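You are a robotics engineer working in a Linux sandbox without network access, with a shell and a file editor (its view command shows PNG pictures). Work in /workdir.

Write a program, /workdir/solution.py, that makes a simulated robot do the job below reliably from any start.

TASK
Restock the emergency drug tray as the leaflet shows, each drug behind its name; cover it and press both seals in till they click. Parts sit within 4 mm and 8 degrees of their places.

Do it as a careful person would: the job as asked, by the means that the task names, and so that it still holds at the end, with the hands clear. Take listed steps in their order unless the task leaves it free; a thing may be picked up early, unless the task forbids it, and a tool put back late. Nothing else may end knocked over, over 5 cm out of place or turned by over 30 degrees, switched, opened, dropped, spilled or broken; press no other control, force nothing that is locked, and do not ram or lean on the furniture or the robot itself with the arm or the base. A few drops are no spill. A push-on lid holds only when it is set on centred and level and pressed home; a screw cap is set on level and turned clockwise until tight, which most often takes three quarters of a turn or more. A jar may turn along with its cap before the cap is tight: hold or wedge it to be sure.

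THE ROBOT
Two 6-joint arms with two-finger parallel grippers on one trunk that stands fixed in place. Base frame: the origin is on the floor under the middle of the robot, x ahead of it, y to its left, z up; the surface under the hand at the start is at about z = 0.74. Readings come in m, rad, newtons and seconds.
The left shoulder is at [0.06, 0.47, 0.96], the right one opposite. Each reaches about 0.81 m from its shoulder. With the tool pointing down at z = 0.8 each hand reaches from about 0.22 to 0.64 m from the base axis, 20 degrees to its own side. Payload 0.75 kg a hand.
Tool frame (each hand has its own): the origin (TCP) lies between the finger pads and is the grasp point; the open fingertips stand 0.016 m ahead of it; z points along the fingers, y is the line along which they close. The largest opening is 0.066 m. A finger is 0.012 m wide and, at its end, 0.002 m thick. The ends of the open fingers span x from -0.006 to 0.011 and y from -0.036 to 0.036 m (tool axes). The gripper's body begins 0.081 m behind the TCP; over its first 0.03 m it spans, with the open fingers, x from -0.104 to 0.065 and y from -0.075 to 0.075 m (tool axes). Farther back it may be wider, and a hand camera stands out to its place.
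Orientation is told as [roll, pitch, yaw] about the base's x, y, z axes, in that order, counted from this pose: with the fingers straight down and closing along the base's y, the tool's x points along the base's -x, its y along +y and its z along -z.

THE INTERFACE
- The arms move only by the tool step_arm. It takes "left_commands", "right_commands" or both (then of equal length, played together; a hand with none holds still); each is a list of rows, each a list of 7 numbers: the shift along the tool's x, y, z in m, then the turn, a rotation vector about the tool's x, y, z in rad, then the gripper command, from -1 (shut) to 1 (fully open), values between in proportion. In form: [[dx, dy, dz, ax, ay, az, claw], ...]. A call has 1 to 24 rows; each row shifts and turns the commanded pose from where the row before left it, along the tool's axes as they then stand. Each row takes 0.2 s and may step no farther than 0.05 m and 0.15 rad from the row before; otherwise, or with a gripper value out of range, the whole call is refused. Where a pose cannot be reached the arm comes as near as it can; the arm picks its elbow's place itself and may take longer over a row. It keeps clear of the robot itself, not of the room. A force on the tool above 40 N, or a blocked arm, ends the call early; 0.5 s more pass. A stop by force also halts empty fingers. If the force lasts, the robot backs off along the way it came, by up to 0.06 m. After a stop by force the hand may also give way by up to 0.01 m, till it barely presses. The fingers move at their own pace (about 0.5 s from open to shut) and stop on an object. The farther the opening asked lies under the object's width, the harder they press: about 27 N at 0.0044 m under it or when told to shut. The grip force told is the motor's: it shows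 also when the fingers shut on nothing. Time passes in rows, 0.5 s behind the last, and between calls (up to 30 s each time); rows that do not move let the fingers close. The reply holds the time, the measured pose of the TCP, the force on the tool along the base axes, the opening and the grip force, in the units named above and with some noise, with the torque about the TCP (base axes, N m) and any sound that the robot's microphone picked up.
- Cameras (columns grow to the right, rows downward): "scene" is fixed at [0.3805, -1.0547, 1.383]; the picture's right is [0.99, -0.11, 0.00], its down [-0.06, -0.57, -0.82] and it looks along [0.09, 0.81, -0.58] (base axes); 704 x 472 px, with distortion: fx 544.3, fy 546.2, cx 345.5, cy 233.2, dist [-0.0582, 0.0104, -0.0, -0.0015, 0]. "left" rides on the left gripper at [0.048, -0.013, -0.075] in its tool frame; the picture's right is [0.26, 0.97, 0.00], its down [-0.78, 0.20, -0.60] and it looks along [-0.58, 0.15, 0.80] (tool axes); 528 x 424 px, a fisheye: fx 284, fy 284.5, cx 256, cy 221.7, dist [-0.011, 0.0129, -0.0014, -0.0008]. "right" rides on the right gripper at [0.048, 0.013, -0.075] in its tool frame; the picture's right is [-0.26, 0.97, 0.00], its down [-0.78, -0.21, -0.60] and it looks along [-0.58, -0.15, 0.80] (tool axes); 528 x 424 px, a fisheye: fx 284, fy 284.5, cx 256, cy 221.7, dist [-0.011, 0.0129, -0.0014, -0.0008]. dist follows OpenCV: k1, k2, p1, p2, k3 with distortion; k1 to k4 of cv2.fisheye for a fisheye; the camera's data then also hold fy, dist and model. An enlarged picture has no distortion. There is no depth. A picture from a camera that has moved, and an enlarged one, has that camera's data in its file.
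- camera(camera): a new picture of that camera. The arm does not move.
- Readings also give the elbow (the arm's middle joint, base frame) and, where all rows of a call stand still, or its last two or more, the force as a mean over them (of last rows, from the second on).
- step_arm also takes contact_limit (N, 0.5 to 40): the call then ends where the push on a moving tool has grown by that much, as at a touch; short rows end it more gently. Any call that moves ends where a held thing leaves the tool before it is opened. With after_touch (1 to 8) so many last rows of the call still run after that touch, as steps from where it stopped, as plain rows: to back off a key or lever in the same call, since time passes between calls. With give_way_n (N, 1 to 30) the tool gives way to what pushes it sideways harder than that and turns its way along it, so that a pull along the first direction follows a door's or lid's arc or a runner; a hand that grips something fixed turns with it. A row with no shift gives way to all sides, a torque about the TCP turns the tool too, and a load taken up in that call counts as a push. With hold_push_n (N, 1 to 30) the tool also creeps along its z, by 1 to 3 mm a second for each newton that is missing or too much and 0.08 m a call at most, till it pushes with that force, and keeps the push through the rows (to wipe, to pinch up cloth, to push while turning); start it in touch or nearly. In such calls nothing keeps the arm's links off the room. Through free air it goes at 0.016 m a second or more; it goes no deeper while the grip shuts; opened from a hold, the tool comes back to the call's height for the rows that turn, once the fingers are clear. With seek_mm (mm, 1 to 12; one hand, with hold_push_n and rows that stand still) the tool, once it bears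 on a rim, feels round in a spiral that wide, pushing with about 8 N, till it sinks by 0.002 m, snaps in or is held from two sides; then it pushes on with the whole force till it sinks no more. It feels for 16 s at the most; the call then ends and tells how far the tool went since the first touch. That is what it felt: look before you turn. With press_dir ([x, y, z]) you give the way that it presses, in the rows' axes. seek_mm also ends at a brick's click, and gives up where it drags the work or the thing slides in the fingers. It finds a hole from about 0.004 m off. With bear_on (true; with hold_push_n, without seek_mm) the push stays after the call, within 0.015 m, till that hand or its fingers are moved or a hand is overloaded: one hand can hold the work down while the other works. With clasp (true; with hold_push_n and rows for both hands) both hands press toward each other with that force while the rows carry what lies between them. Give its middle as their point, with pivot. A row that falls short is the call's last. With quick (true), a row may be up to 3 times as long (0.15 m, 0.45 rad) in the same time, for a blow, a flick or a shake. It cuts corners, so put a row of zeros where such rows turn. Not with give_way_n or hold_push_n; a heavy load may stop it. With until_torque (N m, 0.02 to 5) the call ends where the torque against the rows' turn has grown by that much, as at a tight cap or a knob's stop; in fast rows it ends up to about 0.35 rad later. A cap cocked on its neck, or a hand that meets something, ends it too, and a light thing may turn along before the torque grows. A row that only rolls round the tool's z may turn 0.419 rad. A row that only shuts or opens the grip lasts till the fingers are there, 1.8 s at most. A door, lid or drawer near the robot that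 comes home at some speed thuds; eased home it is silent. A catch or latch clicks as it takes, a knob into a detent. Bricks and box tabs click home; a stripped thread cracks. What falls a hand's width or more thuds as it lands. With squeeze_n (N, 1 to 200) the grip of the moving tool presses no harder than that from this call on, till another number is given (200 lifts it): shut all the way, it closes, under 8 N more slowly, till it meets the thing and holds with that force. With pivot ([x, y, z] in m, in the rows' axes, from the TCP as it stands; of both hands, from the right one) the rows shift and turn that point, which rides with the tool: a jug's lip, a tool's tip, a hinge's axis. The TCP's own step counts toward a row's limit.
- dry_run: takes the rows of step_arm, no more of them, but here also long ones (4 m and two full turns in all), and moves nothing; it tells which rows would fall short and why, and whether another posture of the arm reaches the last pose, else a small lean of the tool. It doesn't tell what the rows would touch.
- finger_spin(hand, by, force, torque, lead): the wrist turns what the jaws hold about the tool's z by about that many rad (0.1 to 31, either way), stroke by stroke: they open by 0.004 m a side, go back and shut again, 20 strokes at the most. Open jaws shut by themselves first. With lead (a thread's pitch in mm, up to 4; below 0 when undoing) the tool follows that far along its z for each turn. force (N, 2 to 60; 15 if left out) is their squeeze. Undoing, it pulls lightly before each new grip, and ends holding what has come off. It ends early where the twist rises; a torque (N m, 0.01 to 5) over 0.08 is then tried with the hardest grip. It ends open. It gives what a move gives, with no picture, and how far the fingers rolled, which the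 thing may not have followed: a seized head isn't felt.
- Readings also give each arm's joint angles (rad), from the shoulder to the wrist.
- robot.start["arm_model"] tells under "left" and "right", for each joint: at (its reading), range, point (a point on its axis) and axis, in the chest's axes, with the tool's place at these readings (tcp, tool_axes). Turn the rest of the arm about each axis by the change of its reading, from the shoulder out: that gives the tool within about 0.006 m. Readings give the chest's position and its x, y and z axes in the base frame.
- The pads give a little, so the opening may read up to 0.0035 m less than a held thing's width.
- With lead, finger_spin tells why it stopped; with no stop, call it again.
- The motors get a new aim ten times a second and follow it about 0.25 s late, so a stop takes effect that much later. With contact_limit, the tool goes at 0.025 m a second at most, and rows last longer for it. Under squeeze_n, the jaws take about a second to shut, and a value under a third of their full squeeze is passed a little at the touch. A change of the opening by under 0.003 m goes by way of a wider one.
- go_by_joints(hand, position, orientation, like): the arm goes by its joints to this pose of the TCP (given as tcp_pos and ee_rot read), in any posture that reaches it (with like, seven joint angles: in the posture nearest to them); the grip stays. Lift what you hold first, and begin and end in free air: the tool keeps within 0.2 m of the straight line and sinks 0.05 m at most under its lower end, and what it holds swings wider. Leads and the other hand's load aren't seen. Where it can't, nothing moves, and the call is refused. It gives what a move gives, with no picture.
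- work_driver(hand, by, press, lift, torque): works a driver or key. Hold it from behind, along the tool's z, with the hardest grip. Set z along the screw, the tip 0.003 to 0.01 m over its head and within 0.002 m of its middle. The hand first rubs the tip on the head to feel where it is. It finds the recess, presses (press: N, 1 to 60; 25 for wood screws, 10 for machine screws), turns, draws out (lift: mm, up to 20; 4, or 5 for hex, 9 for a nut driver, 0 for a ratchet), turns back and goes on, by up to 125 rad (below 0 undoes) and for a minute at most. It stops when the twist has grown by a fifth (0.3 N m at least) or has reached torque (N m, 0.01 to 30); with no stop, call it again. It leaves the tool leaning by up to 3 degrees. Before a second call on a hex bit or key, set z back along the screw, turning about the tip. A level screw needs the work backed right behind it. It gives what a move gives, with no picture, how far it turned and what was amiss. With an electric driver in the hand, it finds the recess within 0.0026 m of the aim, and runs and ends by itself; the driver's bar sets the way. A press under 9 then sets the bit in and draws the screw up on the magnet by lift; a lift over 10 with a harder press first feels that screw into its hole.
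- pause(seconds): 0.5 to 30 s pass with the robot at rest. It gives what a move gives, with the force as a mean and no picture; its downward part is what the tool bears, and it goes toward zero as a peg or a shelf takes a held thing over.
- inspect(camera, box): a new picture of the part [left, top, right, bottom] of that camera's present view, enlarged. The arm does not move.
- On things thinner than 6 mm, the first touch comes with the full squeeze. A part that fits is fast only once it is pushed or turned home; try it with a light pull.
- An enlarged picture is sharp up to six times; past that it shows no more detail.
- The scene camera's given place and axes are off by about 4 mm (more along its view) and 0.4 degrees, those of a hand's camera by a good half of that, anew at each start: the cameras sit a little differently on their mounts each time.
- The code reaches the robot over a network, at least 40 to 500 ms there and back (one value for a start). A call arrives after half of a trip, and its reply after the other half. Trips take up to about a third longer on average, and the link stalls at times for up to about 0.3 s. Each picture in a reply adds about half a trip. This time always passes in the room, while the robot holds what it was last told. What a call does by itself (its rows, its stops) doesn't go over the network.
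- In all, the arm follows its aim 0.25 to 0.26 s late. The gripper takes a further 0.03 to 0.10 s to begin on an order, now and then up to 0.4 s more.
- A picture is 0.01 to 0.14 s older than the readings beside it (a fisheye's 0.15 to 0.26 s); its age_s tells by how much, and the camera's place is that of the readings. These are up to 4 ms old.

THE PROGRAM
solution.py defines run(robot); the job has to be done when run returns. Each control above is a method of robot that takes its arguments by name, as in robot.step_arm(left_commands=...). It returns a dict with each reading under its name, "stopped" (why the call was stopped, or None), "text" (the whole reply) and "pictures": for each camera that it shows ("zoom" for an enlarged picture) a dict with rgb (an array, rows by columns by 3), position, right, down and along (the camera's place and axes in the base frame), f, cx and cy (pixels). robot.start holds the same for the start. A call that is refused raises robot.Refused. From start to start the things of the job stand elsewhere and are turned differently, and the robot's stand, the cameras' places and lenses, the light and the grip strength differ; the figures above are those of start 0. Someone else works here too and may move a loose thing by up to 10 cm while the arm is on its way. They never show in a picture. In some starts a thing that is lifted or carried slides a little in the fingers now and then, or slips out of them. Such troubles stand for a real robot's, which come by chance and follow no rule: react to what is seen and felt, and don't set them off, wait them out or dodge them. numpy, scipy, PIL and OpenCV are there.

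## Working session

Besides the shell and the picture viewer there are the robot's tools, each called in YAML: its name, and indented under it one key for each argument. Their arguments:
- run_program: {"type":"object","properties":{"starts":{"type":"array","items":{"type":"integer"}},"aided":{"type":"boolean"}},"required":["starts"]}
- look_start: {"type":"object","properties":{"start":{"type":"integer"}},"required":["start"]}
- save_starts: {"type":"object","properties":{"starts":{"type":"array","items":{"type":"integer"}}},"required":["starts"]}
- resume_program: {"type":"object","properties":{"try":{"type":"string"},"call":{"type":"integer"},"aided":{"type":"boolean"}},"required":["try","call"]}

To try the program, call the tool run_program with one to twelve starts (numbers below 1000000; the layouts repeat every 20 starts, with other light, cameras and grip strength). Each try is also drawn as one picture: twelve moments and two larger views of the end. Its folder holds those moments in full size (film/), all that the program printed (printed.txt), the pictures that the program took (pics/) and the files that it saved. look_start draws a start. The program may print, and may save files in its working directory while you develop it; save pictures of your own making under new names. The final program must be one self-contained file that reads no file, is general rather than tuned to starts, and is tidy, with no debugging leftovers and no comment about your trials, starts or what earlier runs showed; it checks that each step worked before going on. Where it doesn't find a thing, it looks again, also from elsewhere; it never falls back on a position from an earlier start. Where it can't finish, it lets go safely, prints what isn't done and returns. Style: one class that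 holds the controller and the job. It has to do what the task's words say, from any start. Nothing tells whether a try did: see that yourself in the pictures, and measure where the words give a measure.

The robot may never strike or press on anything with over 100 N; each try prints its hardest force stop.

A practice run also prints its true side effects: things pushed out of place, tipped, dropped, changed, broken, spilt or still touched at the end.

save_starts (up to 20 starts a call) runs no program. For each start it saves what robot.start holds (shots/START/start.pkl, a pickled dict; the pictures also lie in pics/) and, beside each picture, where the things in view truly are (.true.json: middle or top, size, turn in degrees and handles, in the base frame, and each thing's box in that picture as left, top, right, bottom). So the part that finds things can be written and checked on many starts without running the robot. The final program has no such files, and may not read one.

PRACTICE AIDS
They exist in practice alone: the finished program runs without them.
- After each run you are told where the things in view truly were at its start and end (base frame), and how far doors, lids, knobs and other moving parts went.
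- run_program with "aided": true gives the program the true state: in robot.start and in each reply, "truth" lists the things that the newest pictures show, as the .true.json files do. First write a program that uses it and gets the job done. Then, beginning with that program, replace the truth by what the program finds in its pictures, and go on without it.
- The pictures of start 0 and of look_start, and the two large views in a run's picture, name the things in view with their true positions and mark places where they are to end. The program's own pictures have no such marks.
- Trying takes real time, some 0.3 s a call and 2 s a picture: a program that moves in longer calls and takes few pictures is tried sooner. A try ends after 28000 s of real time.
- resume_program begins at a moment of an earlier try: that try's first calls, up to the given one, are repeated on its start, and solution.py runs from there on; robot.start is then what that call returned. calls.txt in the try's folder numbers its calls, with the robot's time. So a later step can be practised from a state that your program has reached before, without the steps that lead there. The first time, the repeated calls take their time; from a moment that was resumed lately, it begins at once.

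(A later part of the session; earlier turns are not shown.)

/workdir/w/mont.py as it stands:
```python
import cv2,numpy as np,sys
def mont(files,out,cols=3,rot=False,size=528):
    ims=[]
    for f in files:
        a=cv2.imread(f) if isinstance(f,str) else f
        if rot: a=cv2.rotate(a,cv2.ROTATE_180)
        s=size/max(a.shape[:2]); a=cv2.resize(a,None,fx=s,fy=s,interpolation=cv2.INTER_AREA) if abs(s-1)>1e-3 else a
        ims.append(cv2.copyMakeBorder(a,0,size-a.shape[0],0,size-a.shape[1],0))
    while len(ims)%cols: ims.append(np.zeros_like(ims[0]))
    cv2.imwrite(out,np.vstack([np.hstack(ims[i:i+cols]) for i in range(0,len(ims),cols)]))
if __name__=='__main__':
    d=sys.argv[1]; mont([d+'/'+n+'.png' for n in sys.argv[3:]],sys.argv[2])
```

```bash
cd /workdir && cat src/30_parts.py
```

```text
# ---------------------------------------------------------------- the cover
# Its frame lies in the middle of its top, x along the handle.

RED, PALE_RED = HUES["adrenaline"], (2, 20, 0.2)
BOARD = TABLE + 6 * MM
COVER_HEIGHT = 83 * MM
COVER_LUG = -55 * MM
COVER_SEAT = shift(z=59 * MM)
COVER_FLATS = np.vstack(
    [rectangle(np.array([0, y, 0]) * MM, 120 * MM, 24 * MM, LIGHT, 3 * MM) for y in (-60, 60)]
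    + [line([end * 165.5 * MM, -14 * MM, COVER_LUG], [end * 165.5 * MM, 14 * MM, COVER_LUG], [end, 0, 0], PALE_RED)
       for end in (-1, 1)]
    + [line([end * 140 * MM, side * 16 * MM, COVER_LUG], [end * 164 * MM, side * 16 * MM, COVER_LUG], [0, side, 0], PALE_RED)
       for end in (-1, 1) for side in (-1, 1)])


def cover_outline(eye):
    return np.vstack([COVER_FLATS, block(eye, np.array([-40, -7, 0]) * MM, np.array([40, 7, 26]) * MM, RED)])


# ---------------------------------------------------------------- the parts
# A drug's frame lies in the middle of its foot, z up and y away from its name. A seal's lies under its head.

def make_shape(length, width, height, grip, is_round=True, stripe=None, foot=0.0, stand=BOARD):
    return Record(length=length * MM, width=width * MM, height=height * MM, grip=grip * MM, is_round=is_round,
                  stripe=stripe and np.array(stripe) * MM, foot=foot * MM, stand=stand)


VIAL = make_shape(24, 24, 52, 32, stripe=(24.4, 33.3))
CARTON = make_shape(37.6, 25.4, 66, 46, is_round=False, stripe=(38.5, 66))
SHAPES = dict(adrenaline=VIAL, amiodarone=VIAL, atropine=VIAL, lidocaine=VIAL, naloxone=VIAL,
              calcium=CARTON, magnesium=CARTON, glucose=make_shape(42, 42, 73.3, 42, stripe=(35.5, 48.5)),
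              seal=make_shape(15.5, 15.5, 20, 12, foot=-22, stand=BOARD + 25 * MM))
CAP_RADIUS, CAP_HEIGHT = 10.77 * MM, 2.35 * MM


def outline_for(name):
    """A function that gives the part's outline for an eye in the part's frame."""
    shape, tone = SHAPES[name], HUES[name]
    half = np.array([shape.length, shape.width, 0]) / 2

    def seal(eye):
        return cylinder(eye, half[0], 0, shape.height, tone)

    def vial(eye):
        cap = cylinder(eye, CAP_RADIUS, shape.height - CAP_HEIGHT, shape.height, tone)
        return np.vstack([cap, band(eye, half[0] - 0.05 * MM, *shape.stripe, tone)])

    def carton(eye):
        outline = block(eye, -half + shape.stripe[0] * UP, half + shape.height * UP, tone)
        on_side = (outline[:, 2] < shape.stripe[0] + 0.1 * MM) & (np.abs(outline[:, 4]) > 0.5)
        return outline[~on_side]

    return seal if name == "seal" else vial if shape.is_round else carton


def standing_poses(name):
    shape = SHAPES[name]
    headings = [-90] if shape.is_round else range(-180, 0, 12)
    return [yawed(heading * DEG, (shape.stand - 2 * MM) * UP) for heading in headings]


def spot(view, name, stances):
    """Poses at which the picture may show this part, given the ways in which it may rest."""
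    like = likeness(to_hsv(view.image), HUES[name]).astype(np.float32)
    _, _, stats, middles = cv2.connectedComponentsWithStats((like > 0.5).astype(np.uint8))
    ticks = np.arange(-18, 19, 2) * MM
    steps = np.array([[x, y, 0] for x in ticks for y in ticks])
    eye, outline_of, found = view.pose[:3, 3], outline_for(name), []
    for area, middle in zip(stats[1:, cv2.CC_STAT_AREA], middles[1:]):
        way, best = sight_line(view, middle), (0.3, None)
        for stance in stances if way[2] < -0.3 else ():
            mark = carry(stance, (SHAPES[name].height - 6 * MM) * UP)
            distance = (mark[2] - eye[2]) / way[2]
            if not 40 < area * (distance / view.focal[0] / MM) ** 2 < 4000:
                break
            pose = frame(at=eye + distance * way - mark) @ stance
            outline = placed(pose, outline_of(carry(inv(pose), eye)))[::2]
            inside, outside = (sample(like, project(view, steps[:, None] + outline[:, :3] + gap * outline[:, 6:9]))
                               for gap in (-1.5 * MM, 1.5 * MM))
            scores = (inside * (1 - outside)).mean(1)
            if scores.max() > best[0]:
                best = scores.max(), frame(at=steps[scores.argmax()]) @ pose
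        if best[1] is not None:
            found.append(best)
    return [pose for _, pose in sorted(found, key=lambda entry: -entry[0])]


# ---------------------------------------------------------------- the gripper

TIP = 16.2 * MM
PAD = np.array([3.5, 0, 13]) * MM


def finger_edges(opening, side, back):
    """A finger's far inner and near outer edges, this far behind its tip."""
    return (np.array([-1.12 * MM - 0.347 * back, side * (opening / 2 + 0.1 * MM + 0.093 * back), TIP - back]),
            np.array([8.68 * MM + 0.207 * back, side * (opening / 2 + 2.28 * MM + 0.41 * back), TIP - back]))


def finger_outline(opening):
    pieces = []
    for side in (-1, 1):
        far, near = zip(*(finger_edges(opening, side, back * MM) for back in (0, 2, 40, 60)))
        pieces += [line(far[1], far[3], [-1, -side, 0], BLACK, 3 * MM), line(near[1], near[2], [1, side, 0], BLACK),
                   line(far[0] + [MM, 0, 0], far[0] + [9 * MM, 0, 0], [0, -side, 1], BLACK, MM)]
    return np.vstack(pieces)


def gripper_points(opening):
    """Points on the outside of the fingers, the camera and the gripper's body."""
    points = []
    for side in (-1, 1):
        for back in np.arange(0, 75, 5) * MM:
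            far, near = finger_edges(opening, side, back)
            near[0] += 7 * MM * (back > 57 * MM)
            points += [[x, y, near[2]] for x in np.linspace(far[0], near[0], 4) for y in (far[1], near[1])]
    camera = [[x, y, -75 + 0.77 * (x - 48)] for x in (32, 48, 64) for y in range(-36, 37, 12)]
    body = [[x, y, -81] for x in np.linspace(-104, 65, 10) for y in np.linspace(-75, 75, 9)]
    return np.vstack([points, np.array(camera + body) * MM])


# ---------------------------------------------------------------- solids

def solid(pose, length, width, low, high, is_round=False):
    radius = length / 2 * is_round
    return Record(back=inv(pose), half=np.array([length, width]) / 2 - radius, radius=radius, low=low, high=high)


def part_solids(part):
    shape = SHAPES[part.name]
    return [solid(part.pose, shape.length, shape.width, min(shape.foot, 0), shape.height, shape.is_round)]


def tray_solids(pose):
    return [solid(pose, 260 * MM, 180 * MM, -34 * MM, 0), solid(pose, 332 * MM, 32 * MM, -34 * MM, 0),
            solid(pose, 276 * MM, 196 * MM, -34 * MM, -24 * MM)]


def cover_solids(pose):
    return [solid(pose, 268 * MM, 188 * MM, -COVER_HEIGHT, 0), solid(pose, 80 * MM, 14 * MM, 0, 26 * MM),
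            solid(pose, 332 * MM, 32 * MM, -COVER_HEIGHT, COVER_LUG)]


def gaps(points, solids):
    """The distance from each point to the nearest of the solids; below zero inside."""
    least = np.full(points.shape[:-1], np.inf)
    for body in solids:
        local = carry(body.back, points)
        x, y = np.abs(local[..., 0]) - body.half[0], np.abs(local[..., 1]) - body.half[1]
        beside = np.hypot(np.maximum(x, 0), np.maximum(y, 0)) + np.minimum(np.maximum(x, y), 0) - body.radius
        beyond = np.maximum(local[..., 2] - body.high, body.low - local[..., 2])
        outside = np.hypot(np.maximum(beside, 0), np.maximum(beyond, 0))
        least = np.minimum(least, outside + np.minimum(np.maximum(beside, beyond), 0))
    return least
```

```bash
cd /workdir && cat src/40_ctl.py | head -290
```

```text
# ---------------------------------------------------------------- the robot and its job

CAMERA_AT = np.array([48, 0, -75]) * MM
OPEN = 66 * MM
WRIST = np.array([0, 0, -200]) * MM
REACH = 0.595
PARKED = dict(left=aimed(-0.5, 0.1, [0.30, 0.27, 1.02]), right=aimed(0.0, 0.1, [0.36, -0.50, 1.02]))
# How far a hand's model may be off: joint zeros, the arm's footing and the tool's seat.
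MODEL_SPREAD = np.r_[np.array([2, 1, 1, 6, 1.5, 6]) * DEG, [4 * MM] * 3, np.array([0.5, 0.7, 0.3]) * DEG,
                     [1 * MM] * 3, [0.3 * DEG] * 3]
WORK_MIDDLE = np.array([0.45, -0.15, 0.8])
LOOSELY = [50, 50, 50, 9, 9, 17]
# Where to look for loose parts: hand, middle of the view, heading and tilt.
STATIONS = [("left", (0.39, 0.055), -0.8, 0.15), ("left", (0.53, 0.055), -0.5, 0.3), ("left", (0.36, -0.08), -1.1, 0.3),
            ("left", (0.42, 0.21), -0.3, 0.15), ("left", (0.60, 0.18), -0.6, 0.45), ("right", (0.52, -0.09), 0.8, 0.3),
            ("right", (0.36, -0.16), 0.6, 0.1), ("right", (0.48, -0.27), 0.1, 0.15), ("right", (0.36, -0.34), -0.2, 0.1),
            ("right", (0.62, -0.12), 0.5, 0.5), ("right", (0.40, 0.05), 1.0, 0.35), ("right", (0.52, -0.42), 0.0, 0.2)]


def raised(pose, height):
    return shift(z=height) @ pose


def heading_of(tool):
    return np.arctan2(-tool[0, 1], tool[1, 1])


def around(middle, size):
    return np.asarray(middle) + size * np.array([[x, y, 0] for x in (-1, 0, 1) for y in (-1, 0, 1)])


class Restocker:
    def __init__(self, robot):
        self.robot = robot
        self.state = robot.start
        self.hands = {}
        for side in ("left", "right"):
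            chain = make_chain(robot.start["arm_model"][side], np.array(robot.start["chest position"]))
            picture, read = robot.start["pictures"][side], self.read_pose(side)
            mount = inv(read) @ self.given_pose(picture)
            self.hands[side] = Record(
                side=side, chain=chain, angles=chain.at.copy(), command=read, opening=OPEN, parked=False,
                model=np.zeros(18), given_mount=mount, mount=mount, gain=white_balance(picture["rgb"]), lens=picture,
                lag=np.array([[-4, -19, -7, -4, -6, -6], [4, 7, 9, 4, 3, 6]]) * MM, lead=np.zeros(6),
                load=None, hold=None)
        self.left, self.right = self.hands["left"], self.hands["right"]
        self.tray = self.cover = None
        self.loose, self.stocked, self.sealed = [], {}, set()
        self.ceiling = TABLE + 95 * MM
        self.take(robot.start)

    # ------------------------------------------------------------ readings and the hand's model

    def read_pose(self, side):
        turn = Rotation.from_euler("xyz", self.state[side + "_ee_rot"]).as_matrix()
        return frame(turn @ DOWNWARD, self.state[side + "_tcp_pos"])

    @staticmethod
    def given_pose(picture):
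        axes = np.array([picture["right"], picture["down"], picture["along"]]).T
        return frame(Rotation.from_matrix(axes).as_matrix(), picture["position"])

    def take(self, reply):
        self.state = reply
        for hand in self.hands.values():
            rough = np.array(reply[hand.side + "_joint angles"])[JOINTS]
            hand.angles = inverse(hand.chain, self.read_pose(hand.side), rough)[0]
        return reply

    def gap(self, hand):
        return self.state[hand.side + "_opening"]

    @staticmethod
    def footing(model):
        return frame(at=WORK_MIDDLE) @ twist(model[6:12]) @ frame(at=-WORK_MIDDLE)

    def tool(self, hand, angles=None, model=None):
        """Where the fingers truly are."""
        angles, model = hand.angles if angles is None else angles, hand.model if model is None else model
        return self.footing(model) @ forward(hand.chain, angles + model[:6]) @ twist(model[12:])

    @staticmethod
    def azimuth(hand, place):
        way = place - hand.chain.points[1]
        return np.arctan2(way[1], way[0])

    def angles_for(self, hand, goal):
        """The joint readings at which the fingers truly are at the goal."""
        model, bearing = hand.model, self.azimuth(hand, carry(goal, WRIST))
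        wanted = inv(self.footing(model)) @ goal @ inv(twist(model[12:]))
        sign = np.sign(hand.chain.axes[0][2])
        angles, miss = inverse(hand.chain, wanted, [sign * bearing, 0.3, 1.4, 0, 1.2, sign * wrap(bearing - heading_of(goal))])
        if miss > 10 * MM:
            raise RuntimeError(f"the {hand.side} hand cannot reach {goal[:3, 3].round(2)}")
        return angles - model[:6]

    # ------------------------------------------------------------ moving
    # Friction holds each joint short of its command. hand.lag tells by how much, when the joint turns
    # backward and forward, and every command leads its goal by that much.

    @staticmethod
    def still(hand, count=1):
        return [[0.0] * 6 + [float(np.clip(2 * hand.opening / OPEN - 1, -1, 1))]] * count

    def rows_to(self, hand, goal, stride=35 * MM):
        way = untwist(inv(hand.command) @ goal)
        count = int(max(1, np.ceil(np.linalg.norm(way[:3]) / stride), np.ceil(np.linalg.norm(way[3:]) / 0.13)))
        hand.command = goal
        return [[*(twist(way * k / count)[:3, :3].T @ way[:3] / count).tolist(), *(way[3:] / count).tolist(),
                 self.still(hand)[0][6]] for k in range(count)]

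    def play(self, hand, rows, **options):
        for first in range(0, len(rows), 24):
            reply = self.take(self.robot.step_arm(**{hand.side + "_commands": rows[first:first + 24]}, **options))
            if reply["stopped"]:
                hand.command = forward(hand.chain, hand.angles + hand.lag.mean(0))
                break
        if hand.load and self.gap(hand) < hand.load.held - 6 * MM:
            name, hand.load = hand.load.name, None
            raise RuntimeError(f"the {name} slipped out of the fingers")
        if reply["stopped"] and not options:
            raise RuntimeError(f"the {hand.side} hand was stopped: {reply['stopped']}")
        return reply

    def go(self, hand, *goals, stride=35 * MM, wait=0):
        rows, angles, hand.parked = [], hand.angles, False
        for goal in goals:
            before, angles = angles, self.angles_for(hand, goal)
            turned = angles - before
            hand.lead = np.where(np.abs(turned) < 2 * MM, hand.lead, np.where(turned > 0, hand.lag[1], hand.lag[0]))
            command = forward(hand.chain, angles + hand.lead)
            if abs(turned[5]) > 2:
                halfway = forward(hand.chain, before + turned / 2)[:3, :3]
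                rows += self.rows_to(hand, frame(halfway, (hand.command[:3, 3] + command[:3, 3]) / 2), stride)
            rows += self.rows_to(hand, command, stride)
        self.play(hand, rows + self.still(hand, wait))
        for joint in np.flatnonzero(np.abs(turned) > 0.03):
            hand.lag[int(turned[joint] > 0), joint] += 0.3 * np.clip(angles[joint] - hand.angles[joint], -0.01, 0.01)

    def glide(self, hand, goal, stride=8 * MM):
        """Go on the same way, with the same lead."""
        self.play(hand, self.rows_to(hand, forward(hand.chain, self.angles_for(hand, goal) + hand.lead), stride))

    def home_in(self, hand, goal, point, tolerance):
        """Bring a point of the tool onto its place, with every joint ready to go on straight down.

        The same short approach is repeated, each time corrected by what the one before missed.
        """
        angles = self.angles_for(hand, goal)
        onward = self.angles_for(hand, raised(goal, -4 * MM)) - angles
        sense = np.where(onward > 0, 1, -1)
        run_up = onward + sense * (np.clip(hand.lag[1] - hand.lag[0], 0, 0.05) + 0.002)
        hand.lead = np.where(sense > 0, hand.lag[1], hand.lag[0])
        for _ in range(6):
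            rows = self.rows_to(hand, forward(hand.chain, angles + hand.lead - run_up)) + self.still(hand)
            self.play(hand, rows + self.rows_to(hand, forward(hand.chain, angles + hand.lead), 12 * MM))
            miss = carry(goal, point) - carry(self.tool(hand), point)
            if np.linalg.norm(miss * [1, 1, 0.4]) < tolerance:
                return
            if np.linalg.norm(miss) > 9 * MM:
                raise RuntimeError(f"something is in the {hand.side} hand's way")
            hand.lead = hand.lead + angles - hand.angles

    def grip(self, hand, opening):
        hand.opening = opening
        self.play(hand, self.still(hand))

    def aloft(self, hand, tool):
        """The pose above this one at which the fingers and their load clear everything on the table."""
        lowest = carry(tool, [0, 0, TIP])[2]
        if hand.load:
            lowest = min(lowest, carry(tool @ hand.hold, hand.load.foot * UP)[2])
        return raised(tool, max(0.0, self.ceiling - lowest))

    def rise(self, hand, wait=0):
        tool = self.tool(hand)
        above = self.aloft(hand, tool)
        if above[2, 3] > tool[2, 3] + 5 * MM:
            self.go(hand, above, stride=20 * MM, wait=wait)

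    def travel(self, hand, goal):
        """Go to the pose by way of the free air above, and come to rest there."""
        other = self.left if hand is self.right else self.right
        self.park(other)
        self.rise(hand)
        self.go(hand, self.aloft(hand, goal), wait=2)

    def park(self, hand):
        if not hand.parked:
            self.rise(hand)
            self.go(hand, PARKED[hand.side])
            hand.parked = True

    # ------------------------------------------------------------ looking

    def view_of(self, hand, picture):
        angles = inverse(hand.chain, self.given_pose(picture) @ inv(hand.given_mount), hand.angles)[0]
        view = make_view(picture, hand.gain, self.tool(hand, angles) @ hand.mount)
        view.angles, view.hand, view.tool = angles, hand, self.tool(hand, angles)
        return view

    def look(self, hand, points=None):
        """A picture of the hand's camera, enlarged to the part that holds the points."""
        if points is None:
            return self.view_of(hand, self.robot.camera(camera=hand.side)["pictures"][hand.side])
        lens = make_view(hand.lens, 1, self.tool(hand) @ hand.mount)
        pixels = np.clip(project(lens, points), [70, 0], lens.size - [70, 60])
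        low, high = pixels.min(0) - 12, pixels.max(0) + 12
        half = min(max(45, (high - low).max() / 2), lens.size.min() / 2)
        middle = np.clip((low + high) / 2, half, lens.size - half)
        box = [int(round(value)) for value in (*(middle - half), *(middle + half))]
        return self.view_of(hand, self.robot.inspect(camera=hand.side, box=box)["pictures"]["zoom"])

    def view_from(self, hand, target, heading, tilt, distance=0.26):
        """Move the camera to where it sees the target clear of the fingers."""
        pose = aimed(heading, tilt)
        sight = CAMERA_AT + distance * np.array([-0.24, 0, 0.97])
        self.travel(hand, frame(at=target - carry(pose, sight)) @ pose)

    # ------------------------------------------------------------ learning where the hands truly are

    def seat_camera(self, hand):
        """Find how the camera sits on the gripper, from the fingers that it sees."""
        picture, outline = hand.lens, finger_outline(self.gap(hand))
        for tilt in (0.4, -0.2, None):
            found = fit(make_view(picture, hand.gain, hand.given_mount), lambda eye: outline, np.eye(4),
                        [2.5] * 3 + [0.25] * 3, (25, 16, 10, 6, 4, 3), about=frame(at=CAMERA_AT))
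            if found.share > 0.7:
                hand.mount = inv(found.pose) @ hand.given_mount
                return
            if tilt is not None:
                self.go(hand, PARKED[hand.side] @ twist([0, 0, 0, 0, tilt, 0]), wait=2)
                picture = self.robot.camera(camera=hand.side)["pictures"][hand.side]

    def solve_models(self, sights):
        """Fit both hands' models, and the tray's place, to what the cameras saw of the tray."""
        hands = list(self.hands.values())
        noise = np.array([0.3 * MM] * 3 + [0.1 * DEG] * 3)

        def unpack(x):
            models = {hand.side: x[18 * k:18 * k + 18] * MODEL_SPREAD for k, hand in enumerate(hands)}
            return models, yawed(x[38], [x[36], x[37], FOAM])

        def misses(x):
            models, tray = unpack(x)
            return [untwist(inv(self.tool(sight.hand, sight.angles, models[sight.hand.side]) @ sight.hand.mount)
                            @ tray @ inv(sight.tray)) / noise for sight in sights]

        start = np.r_[(*(hand.model / MODEL_SPREAD for hand in hands), self.tray[:2, 3], yaw_of(self.tray))]
        best = least_squares(lambda x: np.concatenate([*misses(x), x[:36]]), start, x_scale="jac", max_nfev=15).x
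        models, self.tray = unpack(best)
        for hand in hands:
            hand.model = models[hand.side]
        return np.abs(misses(best)).max()

    def calibrate(self):
        """Look at the tray from several sides with each hand; its print serves as the gauge."""
        sights = []

        def add(view):
            tray = self.seek_tray(view)
            if tray is not None:
                sights.append(Record(hand=view.hand, angles=view.angles, tray=inv(view.pose) @ tray))
                return self.solve_models(sights)
            return 0.0

        for hand in self.hands.values():
            self.seat_camera(hand)
        add(self.view_of(self.right, self.right.lens))
        if self.tray is None:
            self.find_tray()
        for _ in range(3):
            worst = 0.0
            for heading, tilt in ((-0.9, 0.05), (-0.4, 0.5), (0.3, 0.55), (0.8, 0.15)):
                middle = self.tray[:3, 3]
                self.view_from(self.right, middle, self.azimuth(self.right, middle) + heading, tilt, 0.25)
                worst = max(worst, add(self.look(self.right, around(middle, 0.13))))
            for place, heading, tilt in (([0.45, 0.0, 0.95], -1.6, 0.55), ([0.36, -0.02, 0.97], -1.1, 0.45),
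                                         ([0.30, -0.08, 0.93], -0.6, 0.5), ([0.42, -0.08, 0.87], -1.2, 0.8)):
                self.travel(self.left, aimed(heading, tilt, place))
                worst = max(worst, add(self.look(self.left, around(self.tray[:3, 3], 0.14))))
            if worst < 8 and all(sum(sight.hand is hand for sight in sights) >= 3 for hand in self.hands.values()):
                return
            sights.clear()
        raise RuntimeError("the views of the tray do not agree")

    # ------------------------------------------------------------ finding things
```

```bash
cd /workdir && cat src/40_ctl.py | tail -n +291; cat w/dev.py w/exp.py w/exp2.py w/lib.py
```

```text
    def stocked_parts(self):
        return [Record(name=name, pose=self.tray @ pose) for (name, _, _), pose in self.stocked.items()]

    def load_solids(self, hand):
        if hand.load and hand.load.name in SHAPES:
            return part_solids(Record(name=hand.load.name, pose=self.tool(hand) @ hand.hold))
        return []

    def match_tray(self, view, start, spread, reaches):
        """The tray's pose as this picture shows it, or None."""
        outline = np.vstack([NAME_OUTLINE] + [pocket_outline(*pocket) for pocket in POCKETS if pocket not in self.stocked])
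        screens = [body for part in self.stocked_parts() for body in part_solids(part)] + self.load_solids(view.hand)
        found = fit(view, lambda eye: outline, start, spread, reaches, screens=screens, about=frame(
            start[:3, :3], carry(start, np.clip(carry(inv(start), view.tool[:3, 3]), [-0.13, -0.09, 0], [0.13, 0.09, 0]))))
        if found.count < 40 or found.share < 0.55:
            return None
        self.tray = yawed(yaw_of(found.pose), [*found.pose[:2, 3], FOAM])
        return found.pose

    def seek_tray(self, view):
        """Match the tray where it was last seen, or else anywhere in the picture."""
        def starts():
            if self.tray is not None:
                yield self.tray
            yield from find_pattern(view, NAME_PATCHES, FOAM, [0.48, -0.22], 0.34)

        for start in starts():
            rough = fit(view, lambda eye: NAME_OUTLINE, start, LOOSELY, (20, 14, 9, 6))
            pose = self.match_tray(view, rough.pose, LOOSELY, (6, 4, 3)) if rough.count > 60 else None
            if pose is not None:
                return pose
        return None

    def find_tray(self):
        for x, y, heading in ((0.47, -0.26, 0.1), (0.47, -0.14, 0.7), (0.47, -0.38, -0.3)):
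            self.view_from(self.right, np.array([x, y, FOAM]), heading, 0.15, 0.30)
            if self.seek_tray(self.look(self.right)) is not None:
                return
        raise RuntimeError("the tray is not to be seen")

    def standing_in(self, view, name, depth):
        """The parts of this name that the picture shows upright, outside the tray."""
        found = []
        for start in spot(view, name, standing_poses(name)):
            match = fit(view, outline_for(name), start, [4, 4, depth, 0.3, 0.3, 0.01 if SHAPES[name].is_round else 10],
                        (9, 6, 4, 3))
            place = match.pose[:3, 3]
            on_tray = gaps(np.r_[place[:2], TABLE + MM], tray_solids(self.tray)) < 0
            if match.share > 0.68 and match.count > 30 and place[0] < 0.72 and not on_tray \
                    and all(np.linalg.norm(place - part.pose[:3, 3]) > 15 * MM for part in found):
                found.append(Record(name=name, pose=yawed(yaw_of(match.pose), place), share=match.share))
        return found

    def note(self, parts):
        """Enter parts that were seen in the list of loose ones; gives their entries."""
        entries = []
        for part in parts:
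            known = [old for old in self.loose if np.linalg.norm((old.pose - part.pose)[:2, 3]) < 14 * MM]
            if not known:
                self.loose.append(part)
                entries.append(part)
            elif known[0].name == part.name:
                turn = yaw_of(known[0].pose if SHAPES[part.name].is_round else part.pose)
                known[0].pose = yawed(turn, part.pose[:3, 3])
                entries.append(known[0])
        return entries

    def wanted(self):
        return [pocket[0] for pocket in POCKETS if pocket not in self.stocked] + ["seal"] * (2 - len(self.sealed))

    def survey(self):
        """Look over the table until all the parts that are still wanted have been seen."""
        self.loose, wanted = [], self.wanted()
        for side, (x, y), heading, tilt in STATIONS:
            self.view_from(self.hands[side], np.array([x, y, BOARD + 40 * MM]), heading, tilt, 0.27)
            view = self.look(self.hands[side], around([x, y, BOARD + 40 * MM], 0.1))
            for name in dict.fromkeys(wanted):
                self.note(self.standing_in(view, name, 1))
            if all(sum(part.name == name for part in self.loose) >= wanted.count(name) for name in wanted):
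                return

    def match_load(self, hand, view):
        """Find how the load now sits between the fingers."""
        outline_of, pad = hand.load.outline_of, view.tool @ frame(at=PAD)
        spread, best = [3, 0.5, 3, 0.6, 5, 0.6], None
        for x, z, pitch in [(0, 0, 0)] + [(x, z, pitch) for x in (0, -4, 4) for z in (0, 5, 10) for pitch in (0, -12, 12)]:
            start = pad @ twist([x * MM, 0, z * MM, 0, pitch * DEG, 0]) @ inv(pad) @ view.tool @ hand.hold
            found = fit(view, outline_of, start, spread, (16, 10, 6, 4, 3), about=pad)
            if best is None or found.count > best.count:
                best = found
            if best.share > 0.7:
                break
        if best.share < 0.45:
            raise RuntimeError(f"the {hand.load.name} cannot be made out between the fingers")
        hand.hold = inv(view.tool) @ best.pose

    # ------------------------------------------------------------ choosing how to hold things

    def obstacles(self, near, without=None):
        parts = [part for part in self.loose + self.stocked_parts()
                 if part is not without and np.linalg.norm((part.pose - near)[:2, 3]) < 0.2]
        solids = [body for part in parts for body in part_solids(part)] + [solid(np.eye(4), 9, 9, 0, BOARD)]
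        return solids + (cover_solids(self.cover) if self.cover is not None else [])

    def effort(self, hand, tool, points, solids):
        """How awkward a pose of the tool is; endless where it is out of reach or too near something."""
        wrist = carry(tool, WRIST)
        arm = wrist - hand.chain.points[1]
        reach = max(np.linalg.norm(arm), np.linalg.norm(arm + (self.ceiling + 30 * MM - tool[2, 3]) * UP))
        roll = abs(wrap(heading_of(tool) - self.azimuth(hand, wrist)))
        if not 0.22 < reach < REACH or roll > 2.75:
            return np.inf
        room = gaps(carry(tool, points), solids).min()
        return np.inf if room < 2 * MM else (4 * MM / room) ** 2 + 0.1 * roll + ramp(reach, REACH - 0.02, REACH) * 0.3

    def best_goal(self, hand, hold, width, goals):
        """Of the poses at which a part may be left, the easiest with this hold, and its effort."""
        points, solids = gripper_points(width + 7 * MM), self.obstacles(goals[0][1])
        return min(((extra + self.effort(hand, goal @ inv(hold), points, solids), goal) for extra, goal in goals),
                   key=lambda entry: entry[0])

    def best_hold(self, hand, part, goals, most_tilt=0.62):
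        """The easiest hold that takes the part from where it stands to one of the goals, and its effort."""
        shape = SHAPES[part.name]
        points, solids = gripper_points(shape.length + 13 * MM), self.obstacles(part.pose, part) + tray_solids(self.tray)
        turns = np.arange(-180, 180, 10) * DEG if shape.is_round else [0.0]
        options = [(np.inf, None)]
        for tilt in np.arange(0.15, most_tilt, 0.075):
            holds = [inv(aimed(np.pi / 2 + turn, tilt, shape.grip * UP) @ frame(at=-PAD)) for turn in turns]
            costs = [self.effort(hand, part.pose @ inv(hold), points, solids) + 0.1 * turn ** 2 * (part.name != "seal")
                     for hold, turn in zip(holds, turns)]
            if np.isfinite(min(costs)):
                hold = holds[np.argmin(costs)]
                cost = min(costs) + self.best_goal(hand, hold, shape.length, goals)[0] + 3 * (tilt - 0.27) ** 2
                options.append((cost, hold))
        return min(options, key=lambda entry: entry[0])

    @staticmethod
    def spun(pose, cost_of_turn):
        return [(cost_of_turn * abs(turn), pose @ yawed(turn)) for turn in np.arange(-180, 180, 10) * DEG]

    # ------------------------------------------------------------ handling parts

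    def pick(self, hand, part, goals, most_tilt=0.62):
        shape = SHAPES[part.name]
        hand.opening = shape.length + 13 * MM
        cost, hold = self.best_hold(hand, part, goals, most_tilt)
        for _ in range(3):
            if not np.isfinite(cost):
                raise RuntimeError(f"there is no way to take the {part.name}")
            self.travel(hand, part.pose @ inv(hold))
            view, before = self.look(hand, around(carry(part.pose, shape.height * UP), 35 * MM)), part.pose
            if not any(entry is part for entry in self.note(self.standing_in(view, part.name, 2))):
                raise RuntimeError(f"the {part.name} is no longer where it was")
            if np.linalg.norm((part.pose - before)[:2, 3]) < 7 * MM:
                break
            cost, hold = self.best_hold(hand, part, goals, most_tilt)
        grasp = part.pose @ inv(hold)
        above = self.aloft(hand, grasp)
        self.go(hand, above, raised(grasp, 3 * MM), stride=15 * MM)
        self.home_in(hand, grasp, PAD, 0.8 * MM)
        self.seize(hand, Record(name=part.name, outline_of=outline_for(part.name), foot=shape.foot), part.pose, shape.length)
        self.loose = [other for other in self.loose if other is not part]
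        self.go(hand, raised(grasp, 8 * MM - shape.foot), stride=8 * MM)

    def seize(self, hand, load, pose, width):
        self.grip(hand, 0)
        if not -4 * MM < self.gap(hand) - width < 2 * MM:
            self.grip(hand, width + 10 * MM)
            raise RuntimeError(f"the fingers did not close on the {load.name}")
        load.held = self.gap(hand)
        hand.load, hand.hold = load, inv(self.tool(hand)) @ pose
        hand.hold[:3, 3] -= np.array([0, carry(hand.hold, carry(inv(hand.hold), PAD) * UP)[1], 0])

    def release(self, hand):
        held, hand.load = hand.load.held, None
        self.grip(hand, held + 8 * MM)

    def look_at_load(self, hand):
        pose = self.tool(hand) @ hand.hold
        return self.look(hand, np.vstack([around(carry(pose, hand.load.foot * UP), 40 * MM), carry(self.tool(hand), [[0, 0, -30 * MM]])]))

    def set_down(self, hand, goals):
        """Stand the load on the table."""
        name = hand.load.name
        goal = self.best_goal(hand, hand.hold, hand.load.held, goals)[1]
        self.travel(hand, goal @ inv(hand.hold))
        self.go(hand, raised(goal, 12 * MM) @ inv(hand.hold), stride=20 * MM, wait=2)
        self.match_load(hand, self.look_at_load(hand))
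        self.go(hand, raised(goal, -2 * MM) @ inv(hand.hold), stride=5 * MM)
        part = Record(name=name, pose=yawed(yaw_of(goal), [*(self.tool(hand) @ hand.hold)[:2, 3], TABLE]))
        self.release(hand)
        self.loose.append(part)
        self.rise(hand)
        return part

    def free_spots(self):
        """Poses on bare table that both hands reach."""
        places = np.array([[x, y, TABLE] for x in np.arange(0.305, 0.40, 0.01) for y in np.arange(-0.16, -0.08, 0.01)])
        places = places[places[:, 1] < -0.088]
        solids = tray_solids(self.tray) + [body for part in self.loose for body in part_solids(part)]
        room = np.minimum(gaps(places + 5 * MM * UP, solids), 50 * MM) + 0.05 * places[:, 1]
        return self.spun(yawed(-np.pi / 2, places[room.argmax()]), 0.2)

    def insert(self, hand, goal, entry, depth_of):
        """Lower the load into its hole. goal is its pose in the tray's frame with its foot at the hole's mouth."""
        foot = hand.load.foot * UP
        for attempt in range(4):
            tray = self.sight_tray(hand, goal)
            self.go(hand, raised(tray @ goal, 5 * MM) @ inv(hand.hold), stride=15 * MM, wait=2)
            view = self.look_at_load(hand)
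            self.match_load(hand, view)
            tray = self.match_tray(view, tray, [1.5, 1.5, 1, 0.2, 0.2, 0.2], (10, 6, 4, 3))
            if tray is None:
                continue
            mouth = tray @ goal @ inv(hand.hold)
            self.home_in(hand, raised(mouth, 2.5 * MM), carry(hand.hold, foot), 0.25 * MM)
            self.glide(hand, raised(mouth, -entry))
            if mouth[2, 3] - self.tool(hand)[2, 3] > entry / 2:
                self.glide(hand, raised(mouth, -depth_of(hand.hold)))
                return mouth[2, 3] - self.tool(hand)[2, 3]
        raise RuntimeError(f"the {hand.load.name} does not go into its place")

    def sight_tray(self, hand, goal):
        """Hover high over the goal and find the tray from there."""
        for _ in range(3):
            before = self.tray
            self.travel(hand, before @ goal @ inv(hand.hold))
            view = self.look(hand, around((before @ goal)[:3, 3], 75 * MM))
            tray = self.match_tray(view, before, [4, 4, 2, 0.5, 0.5, 1.5], (16, 10, 6, 4, 3))
            if tray is not None:
                return tray
            self.find_tray()
        raise RuntimeError("the tray is not to be seen")

    def stock(self, pocket):
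        name, x, y = pocket
        shape, slot = SHAPES[name], shift(x * MM, y * MM, -28 * MM)
        goals = self.spun(self.tray @ slot, 0.15) if shape.is_round else [(0.0, self.tray @ slot)]
        parts = [part for part in self.loose if part.name == name]
        if not parts:
            raise RuntimeError(f"no {name} is to be seen")
        costs = [self.best_hold(self.right, part, goals)[0] for part in parts]
        part = parts[np.argmin(costs)]
        if not np.isfinite(min(costs)):
            spots = self.free_spots()
            self.pick(self.left, min(parts, key=lambda part: self.best_hold(self.left, part, spots, 0.7)[0]), spots, 0.7)
            part = self.set_down(self.left, spots)
        hand = self.right
        self.pick(hand, part, goals)
        goal = inv(self.tray) @ self.best_goal(hand, hand.hold, shape.length, goals)[1]

        def depth_of(hold):
            tips = carry(inv(hold), [[x * MM, 0, TIP] for x in (-1.2, 8.7)])
            return min(28 * MM, tips[:, 2].min() - 1.5 * MM)

        self.insert(hand, raised(goal, 28 * MM), 6 * MM, depth_of)
        self.release(hand)
        self.stocked[pocket] = goal
        self.rise(hand)


import pickle, time, functools, traceback
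np.set_printoptions(linewidth=220, suppress=True, precision=2)
_fit = fit
FITS = []
def fit(view, outline_of, start, spread, reaches=(8, 4, 3), about=None, screens=()):
    f = _fit(view, outline_of, start, spread, reaches, about, screens); FITS.append(f); return f
def mm(p): return (np.asarray(p)*1e3).round(1)
def tw(a, b): e = untwist(inv(a) @ b); return f"{mm(e[:3])} {(e[3:]/DEG).round(1)}"
class Dev(Restocker):
    n = 0; calls = 0; log = []; T0 = time.time()
    def say(self, *a): print(f"[{self.calls:3d} t{self.state['t']:.0f} v{self.n}]", *a, flush=True)
    def view_of(self, hand, picture):
        v = super().view_of(hand, picture); self.n += 1; self.calls += picture is not hand.lens
        p = dict(picture); p['rgb'] = cv2.imencode('.png', np.asarray(p['rgb']))[1]
        pickle.dump(dict(picture=p, pose=v.pose, gain=hand.gain, side=hand.side, tool=v.tool, angles=v.angles, hold=hand.hold if hand.load else None, load=hand.load and hand.load.name,
                         opening=self.state[hand.side + '_opening'], tray=self.tray, cover=self.cover, stocked=dict(self.stocked), loose=[(q.name, q.pose) for q in self.loose]), open(f'v{self.n:03d}.pkl', 'wb'))
        return v
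    def take(self, reply):
        r = super().take(reply); self.calls += reply is not self.robot.start
        self.log.append(dict({k: v for k, v in reply.items() if k not in ('pictures', 'truth')}, call=self.calls,
            **{s: dict(q=h.angles.copy(), cmd=h.command.copy(), tool=self.tool(h), lag=h.lag.copy(), lead=h.lead.copy()) for s, h in self.hands.items()}))
        extra = [l for l in reply.get('text', '').split('\n') if l and not l.startswith(('t:', 'left', 'right', 'chest'))]
        if reply.get('stopped') or extra: self.say('NOTE', reply.get('stopped'), extra)
        return r
    def done(self):
        pickle.dump(self.log, open('log.pkl', 'wb')); self.say('real', round(time.time()-self.T0), 'cpu', round(time.process_time()))
    def solve_models(self, sights):
        r = super().solve_models(sights); self.say('sight', sights[-1].hand.side, FITS[-1].count, round(FITS[-1].share, 2), 'res', round(r, 1)); return r
    def calibrate(self):
        super().calibrate()
        for h in self.hands.values(): self.say(h.side, h.model[:6]/DEG, mm(h.model[6:9]), h.model[9:12]/DEG, mm(h.model[12:15]), h.model[15:]/DEG, 'seat', tw(np.eye(4), h.given_mount @ inv(h.mount)))
        self.say('tray', mm(self.tray[:3, 3]), round(yaw_of(self.tray)/DEG, 1))
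    def survey(self):
        super().survey(); self.say('survey', ' '.join(f"{p.name[:4]}{(p.pose[:3,3]*1e3).round().astype(int).tolist()}" for p in self.loose))
    def home_in(self, hand, goal, point, tolerance):
        c = len(self.log)
        try: super().home_in(hand, goal, point, tolerance)
        finally: self.say('  home', *[mm(carry(l[hand.side]['tool'], point) - carry(goal, point)) for l in self.log[c:]])
    def glide(self, hand, goal, *a, **k):
        super().glide(hand, goal, *a, **k); p = carry(hand.hold, hand.load.foot*UP) if hand.load else PAD
        self.say('  glide', mm(carry(self.tool(hand), p) - carry(goal, p)), 'F', self.state[hand.side+'_contact_force'])
    def match_load(self, hand, view):
        h = hand.hold; n = len(FITS)
        try: super().match_load(hand, view)
        finally: f = max(FITS[n:], key=lambda f: f.count); self.say('  load', len(FITS)-n, f.count, round(f.share, 2), tw(h, hand.hold))
    def match_tray(self, view, start, spread, reaches):
        r = super().match_tray(view, start, spread, reaches); f = FITS[-1]
        if spread is not LOOSELY: self.say('  tray', f.count, round(f.share, 2), tw(start, f.pose))
        return r
    def seize(self, hand, load, pose, width):
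        t = self.tool(hand); super().seize(hand, load, pose, width)
        self.say('seize', hand.side, load.name, mm(pose[:3, 3]), 'tilt', round(np.arccos(-t[2, 2]), 2), 'head', round(heading_of(t), 2), 'gap', mm(self.gap(hand)), 'moved', mm((self.tool(hand)-t)[:3, 3]))
    def insert(self, hand, goal, *a):
        r = super().insert(hand, goal, *a); self.say('inserted', mm(r), 'head', round(heading_of(self.tool(hand)), 2)); return r
def run(robot):
    d = Dev(robot)
    try:
        d.calibrate(); d.survey()
        for pocket in POCKETS[:6]:
            try: d.stock(pocket)
            except RuntimeError as e:
                d.say('FAIL', e)
                for h in d.hands.values():
                    if h.load: return
                d.survey()
        d.view_from(d.right, d.tray[:3, 3], 0, 0.2); d.look(d.right, around(d.tray[:3, 3], 0.12))
    except Exception: traceback.print_exc(file=__import__('sys').stdout)
    finally: d.done()
def run(robot):
    np.set_printoptions(formatter={'float':lambda x:f'{x:4.1f}'})
    d = Dev(robot); R = d.right; out = open('out.txt', 'w')
    P = lambda *a: print(*a, file=out, flush=True)
    for G in (aimed(0.5, 0.27, [0.47, -0.2, 0.87]), aimed(1.2, 0.45, [0.42, 0.04, 0.87])):
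        d.go(R, raised(G, 0.04))
        q = d.angles_for(R, G); down = d.angles_for(R, raised(G, -0.01)) - q; sense = np.where(down > 0, 1, -1); P('down', down*1e3)
        F = lambda a: forward(R.chain, a)
        lead = np.where(sense > 0, R.lag[1], R.lag[0]); width = R.lag[1]-R.lag[0]
        err = lambda g: (carry(d.tool(R), [0, 0, .04]) - carry(g, [0, 0, .04]))*1e3
        for n, least, drop in ((4, 0.020, 1.5), (3, 0.012, 1.0), (6, 0.02, 1.5)):
            run_up = sense*np.maximum(abs(down)*drop, least); P('variant', n, least)
            def rows():
                r = d.rows_to(R, F(q+lead-run_up-sense*width)) + d.still(R) + d.rows_to(R, F(q+lead-run_up))
                for k in range(n): r += d.rows_to(R, F(q+lead-run_up*(n-1-k)/n))
                return r
            for k in range(5):
                d.play(R, rows()); e = err(G); lag = q+lead-R.angles; lead = lead+0.7*(q-R.angles)
                d.play(R, d.rows_to(R, F(lag*0+inverse(R.chain, R.command, q)[0]+down*0.5)))
                P(' e', e, 'lag', lag*1e3, 'then 5mm', err(raised(G, -.005)))
            for k in range(2):
                r = rows(); r += d.rows_to(R, F(d.angles_for(R, raised(G, -.025))+lead), 0.0055); d.play(R, r); P(' cont 25', err(raised(G, -.025)))
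    d.done()
import sys,json,pickle,time,glob,os
sys.path.insert(0,'w')
exec(''.join(open(f).read() for f in sorted(glob.glob('src/[123]*.py'))))
from mont import mont
np.set_printoptions(linewidth=200,suppress=True,precision=2)
def lv(run,n):
    d=pickle.load(open(f'runs/{run}/v{n:03d}.pkl','rb'))
    if d['picture']['rgb'].ndim<3: d['picture']['rgb']=cv2.imdecode(d['picture']['rgb'],1)
    v=make_view(d['picture'],d['gain'],d['pose'])
    for k in d:
        if k not in ('picture','pose'): setattr(v,k,d[k])
    v.picture=d['picture']
    return v
def bgr(v): return np.ascontiguousarray(v.rgb[...,::-1])
def dots(im,v,X,col=(0,255,0),r=10):
    for p in project(v,X):
        if abs(p).max()<2000: cv2.circle(im,(int(p[0]*16),int(p[1]*16)),r,col,-1,cv2.LINE_AA,4)
    return im
def show(v,outline_of,pose,im=None):
    im=bgr(v) if im is None else im
    o=placed(pose,outline_of(carry(inv(pose),v.pose[:3,3]))); t,n,g,vis=find_edges(v,o,3); r=((project(v,o[:,:3])-t)*n).sum(1); g&=abs(r)<1.2
    dots(im,v,o[g,:3]); dots(im,v,o[~g&vis,:3],(255,0,255)); return im
def dimfit(views, make, p0, sig, reaches=(8,5,3,3), per_view=0.5e-3):
    """make(p, eye_world, k) -> world outline. Each view also gets a free small shift."""
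    p0=np.array(p0,float); n=len(p0); x=np.zeros(n+3*len(views)); sig=np.r_[sig,[per_view]*(3*len(views))]
    def outl(x,k,counts=None):
        v=views[k]; o=make(p0+x[:n]*sig[:n], v.pose[:3,3], k).copy(); o[:,:3]+=x[n+3*k:n+3*k+3]*per_view; return o
    for reach in reaches:
        F=[]
        for k,v in enumerate(views):
            o=outl(x,k); t,nn,g,vis=find_edges(v,o,reach); F.append((t,nn,g,len(o)))
        def res(x):
            r=[]
            for k,v in enumerate(views):
                o=outl(x,k); t,nn,g,L=F[k]
                assert len(o)==L
                r.append((((project(v,o[:,:3])-t)*nn).sum(1))[g])
            return np.r_[np.concatenate(r)/0.5, x]
        s=least_squares(res,x,loss='cauchy',f_scale=max(1,reach/2)); x=s.x
    r=res(x)[:-len(x)]*0.5
    cov=np.linalg.inv(s.jac.T@s.jac)
    print('n',len(r),'in',(abs(r)<1).sum(),'rms',np.sqrt(np.mean(r[abs(r)<1.5]**2)).round(2))
    return p0+x[:n]*sig[:n], np.sqrt(np.diag(cov))[:n]*sig[:n], [outl(x,k) for k in range(len(views))]
def showo(v,o,im=None):
    im=bgr(v) if im is None else im
    t,n,g,vis=find_edges(v,o,3); r=((project(v,o[:,:3])-t)*n).sum(1); g&=abs(r)<1.2
    dots(im,v,o[g,:3]); dots(im,v,o[~g&vis,:3],(255,0,255)); return im
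def narc(m,r,tone,a,b,n=24,sign=1,up=None):
    an=a+(b-a)*(np.arange(n)+.5)/n; o=np.c_[np.cos(an),np.sin(an),np.zeros(n)]
    return edge(np.asarray(m)+r*o,np.cross(UP,o),sign*o if up is None else up,tone)
def nline(a,b,out,tone,n=10):
    a,b=np.array(a,float),np.array(b,float); return edge(a+(b-a)*((np.arange(n)+.5)/n)[:,None],unit(b-a),out,tone)
def ncyl(c,eye,r,lo,hi,tone,parts):
    e=eye-np.r_[c[:2],0]; tw=np.arctan2(e[1],e[0]); h=np.arccos(min(r/np.hypot(*e[:2]),1)); P=[]; c=np.r_[c[:2],0]
    if 'top' in parts: P.append(narc(c+hi*UP,r,tone,tw+h,tw+2*np.pi-h))
    if 'foot' in parts: P.append(narc(c+lo*UP,r,tone,tw-h*.9,tw+h*.9,up=-UP))
    if 'brim' in parts: P.append(narc(c+hi*UP,r,tone,tw-h*.9,tw+h*.9,up=UP))
    if 'sides' in parts:
        for a in (tw-h,tw+h):
            o=np.array([np.cos(a),np.sin(a),0]); P.append(nline(c+r*o+lo*UP,c+r*o+hi*UP,o,tone,6))
    return np.vstack(P)
def ray(v,px):
    f=(np.array(px,float)-v.centre)/v.focal
    if v.model=='fisheye':
        r=np.linalg.norm(f); a=r
        for _ in range(10): a=r/fisheye_gain(a,v.dist)
        d=np.r_[f/r*np.sin(a),np.cos(a)]
    else: d=unit(np.r_[f,1])
    return v.pose[:3,:3]@d
def tri(*vp):
    A=np.zeros((3,3)); b=np.zeros(3)
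    for v,p in vp:
        d=ray(v,p); M=np.eye(3)-np.outer(d,d); A+=M; b+=M@v.pose[:3,3]
    X=np.linalg.solve(A,b); return X,[np.linalg.norm(project(v,X)-p).round(1) for v,p in vp]
def onz(v,p,z):
    d=ray(v,p); return v.pose[:3,3]+d*(z-v.pose[2,3])/d[2]
def start_view(s,side):
    st=pickle.load(open(f'shots/{s}/start.pkl','rb')); pic=st['pictures'][side]
    T=frame(Rotation.from_euler('xyz',st[side+'_ee_rot']).as_matrix()@DOWNWARD,st[side+'_tcp_pos'])
    P=frame(Rotation.from_matrix(np.array([pic['right'],pic['down'],pic['along']]).T).as_matrix(),pic['position'])
    v=make_view(pic,white_balance(pic['rgb']),P); v.tool=T; v.opening=st[side+'_opening']; return v
```

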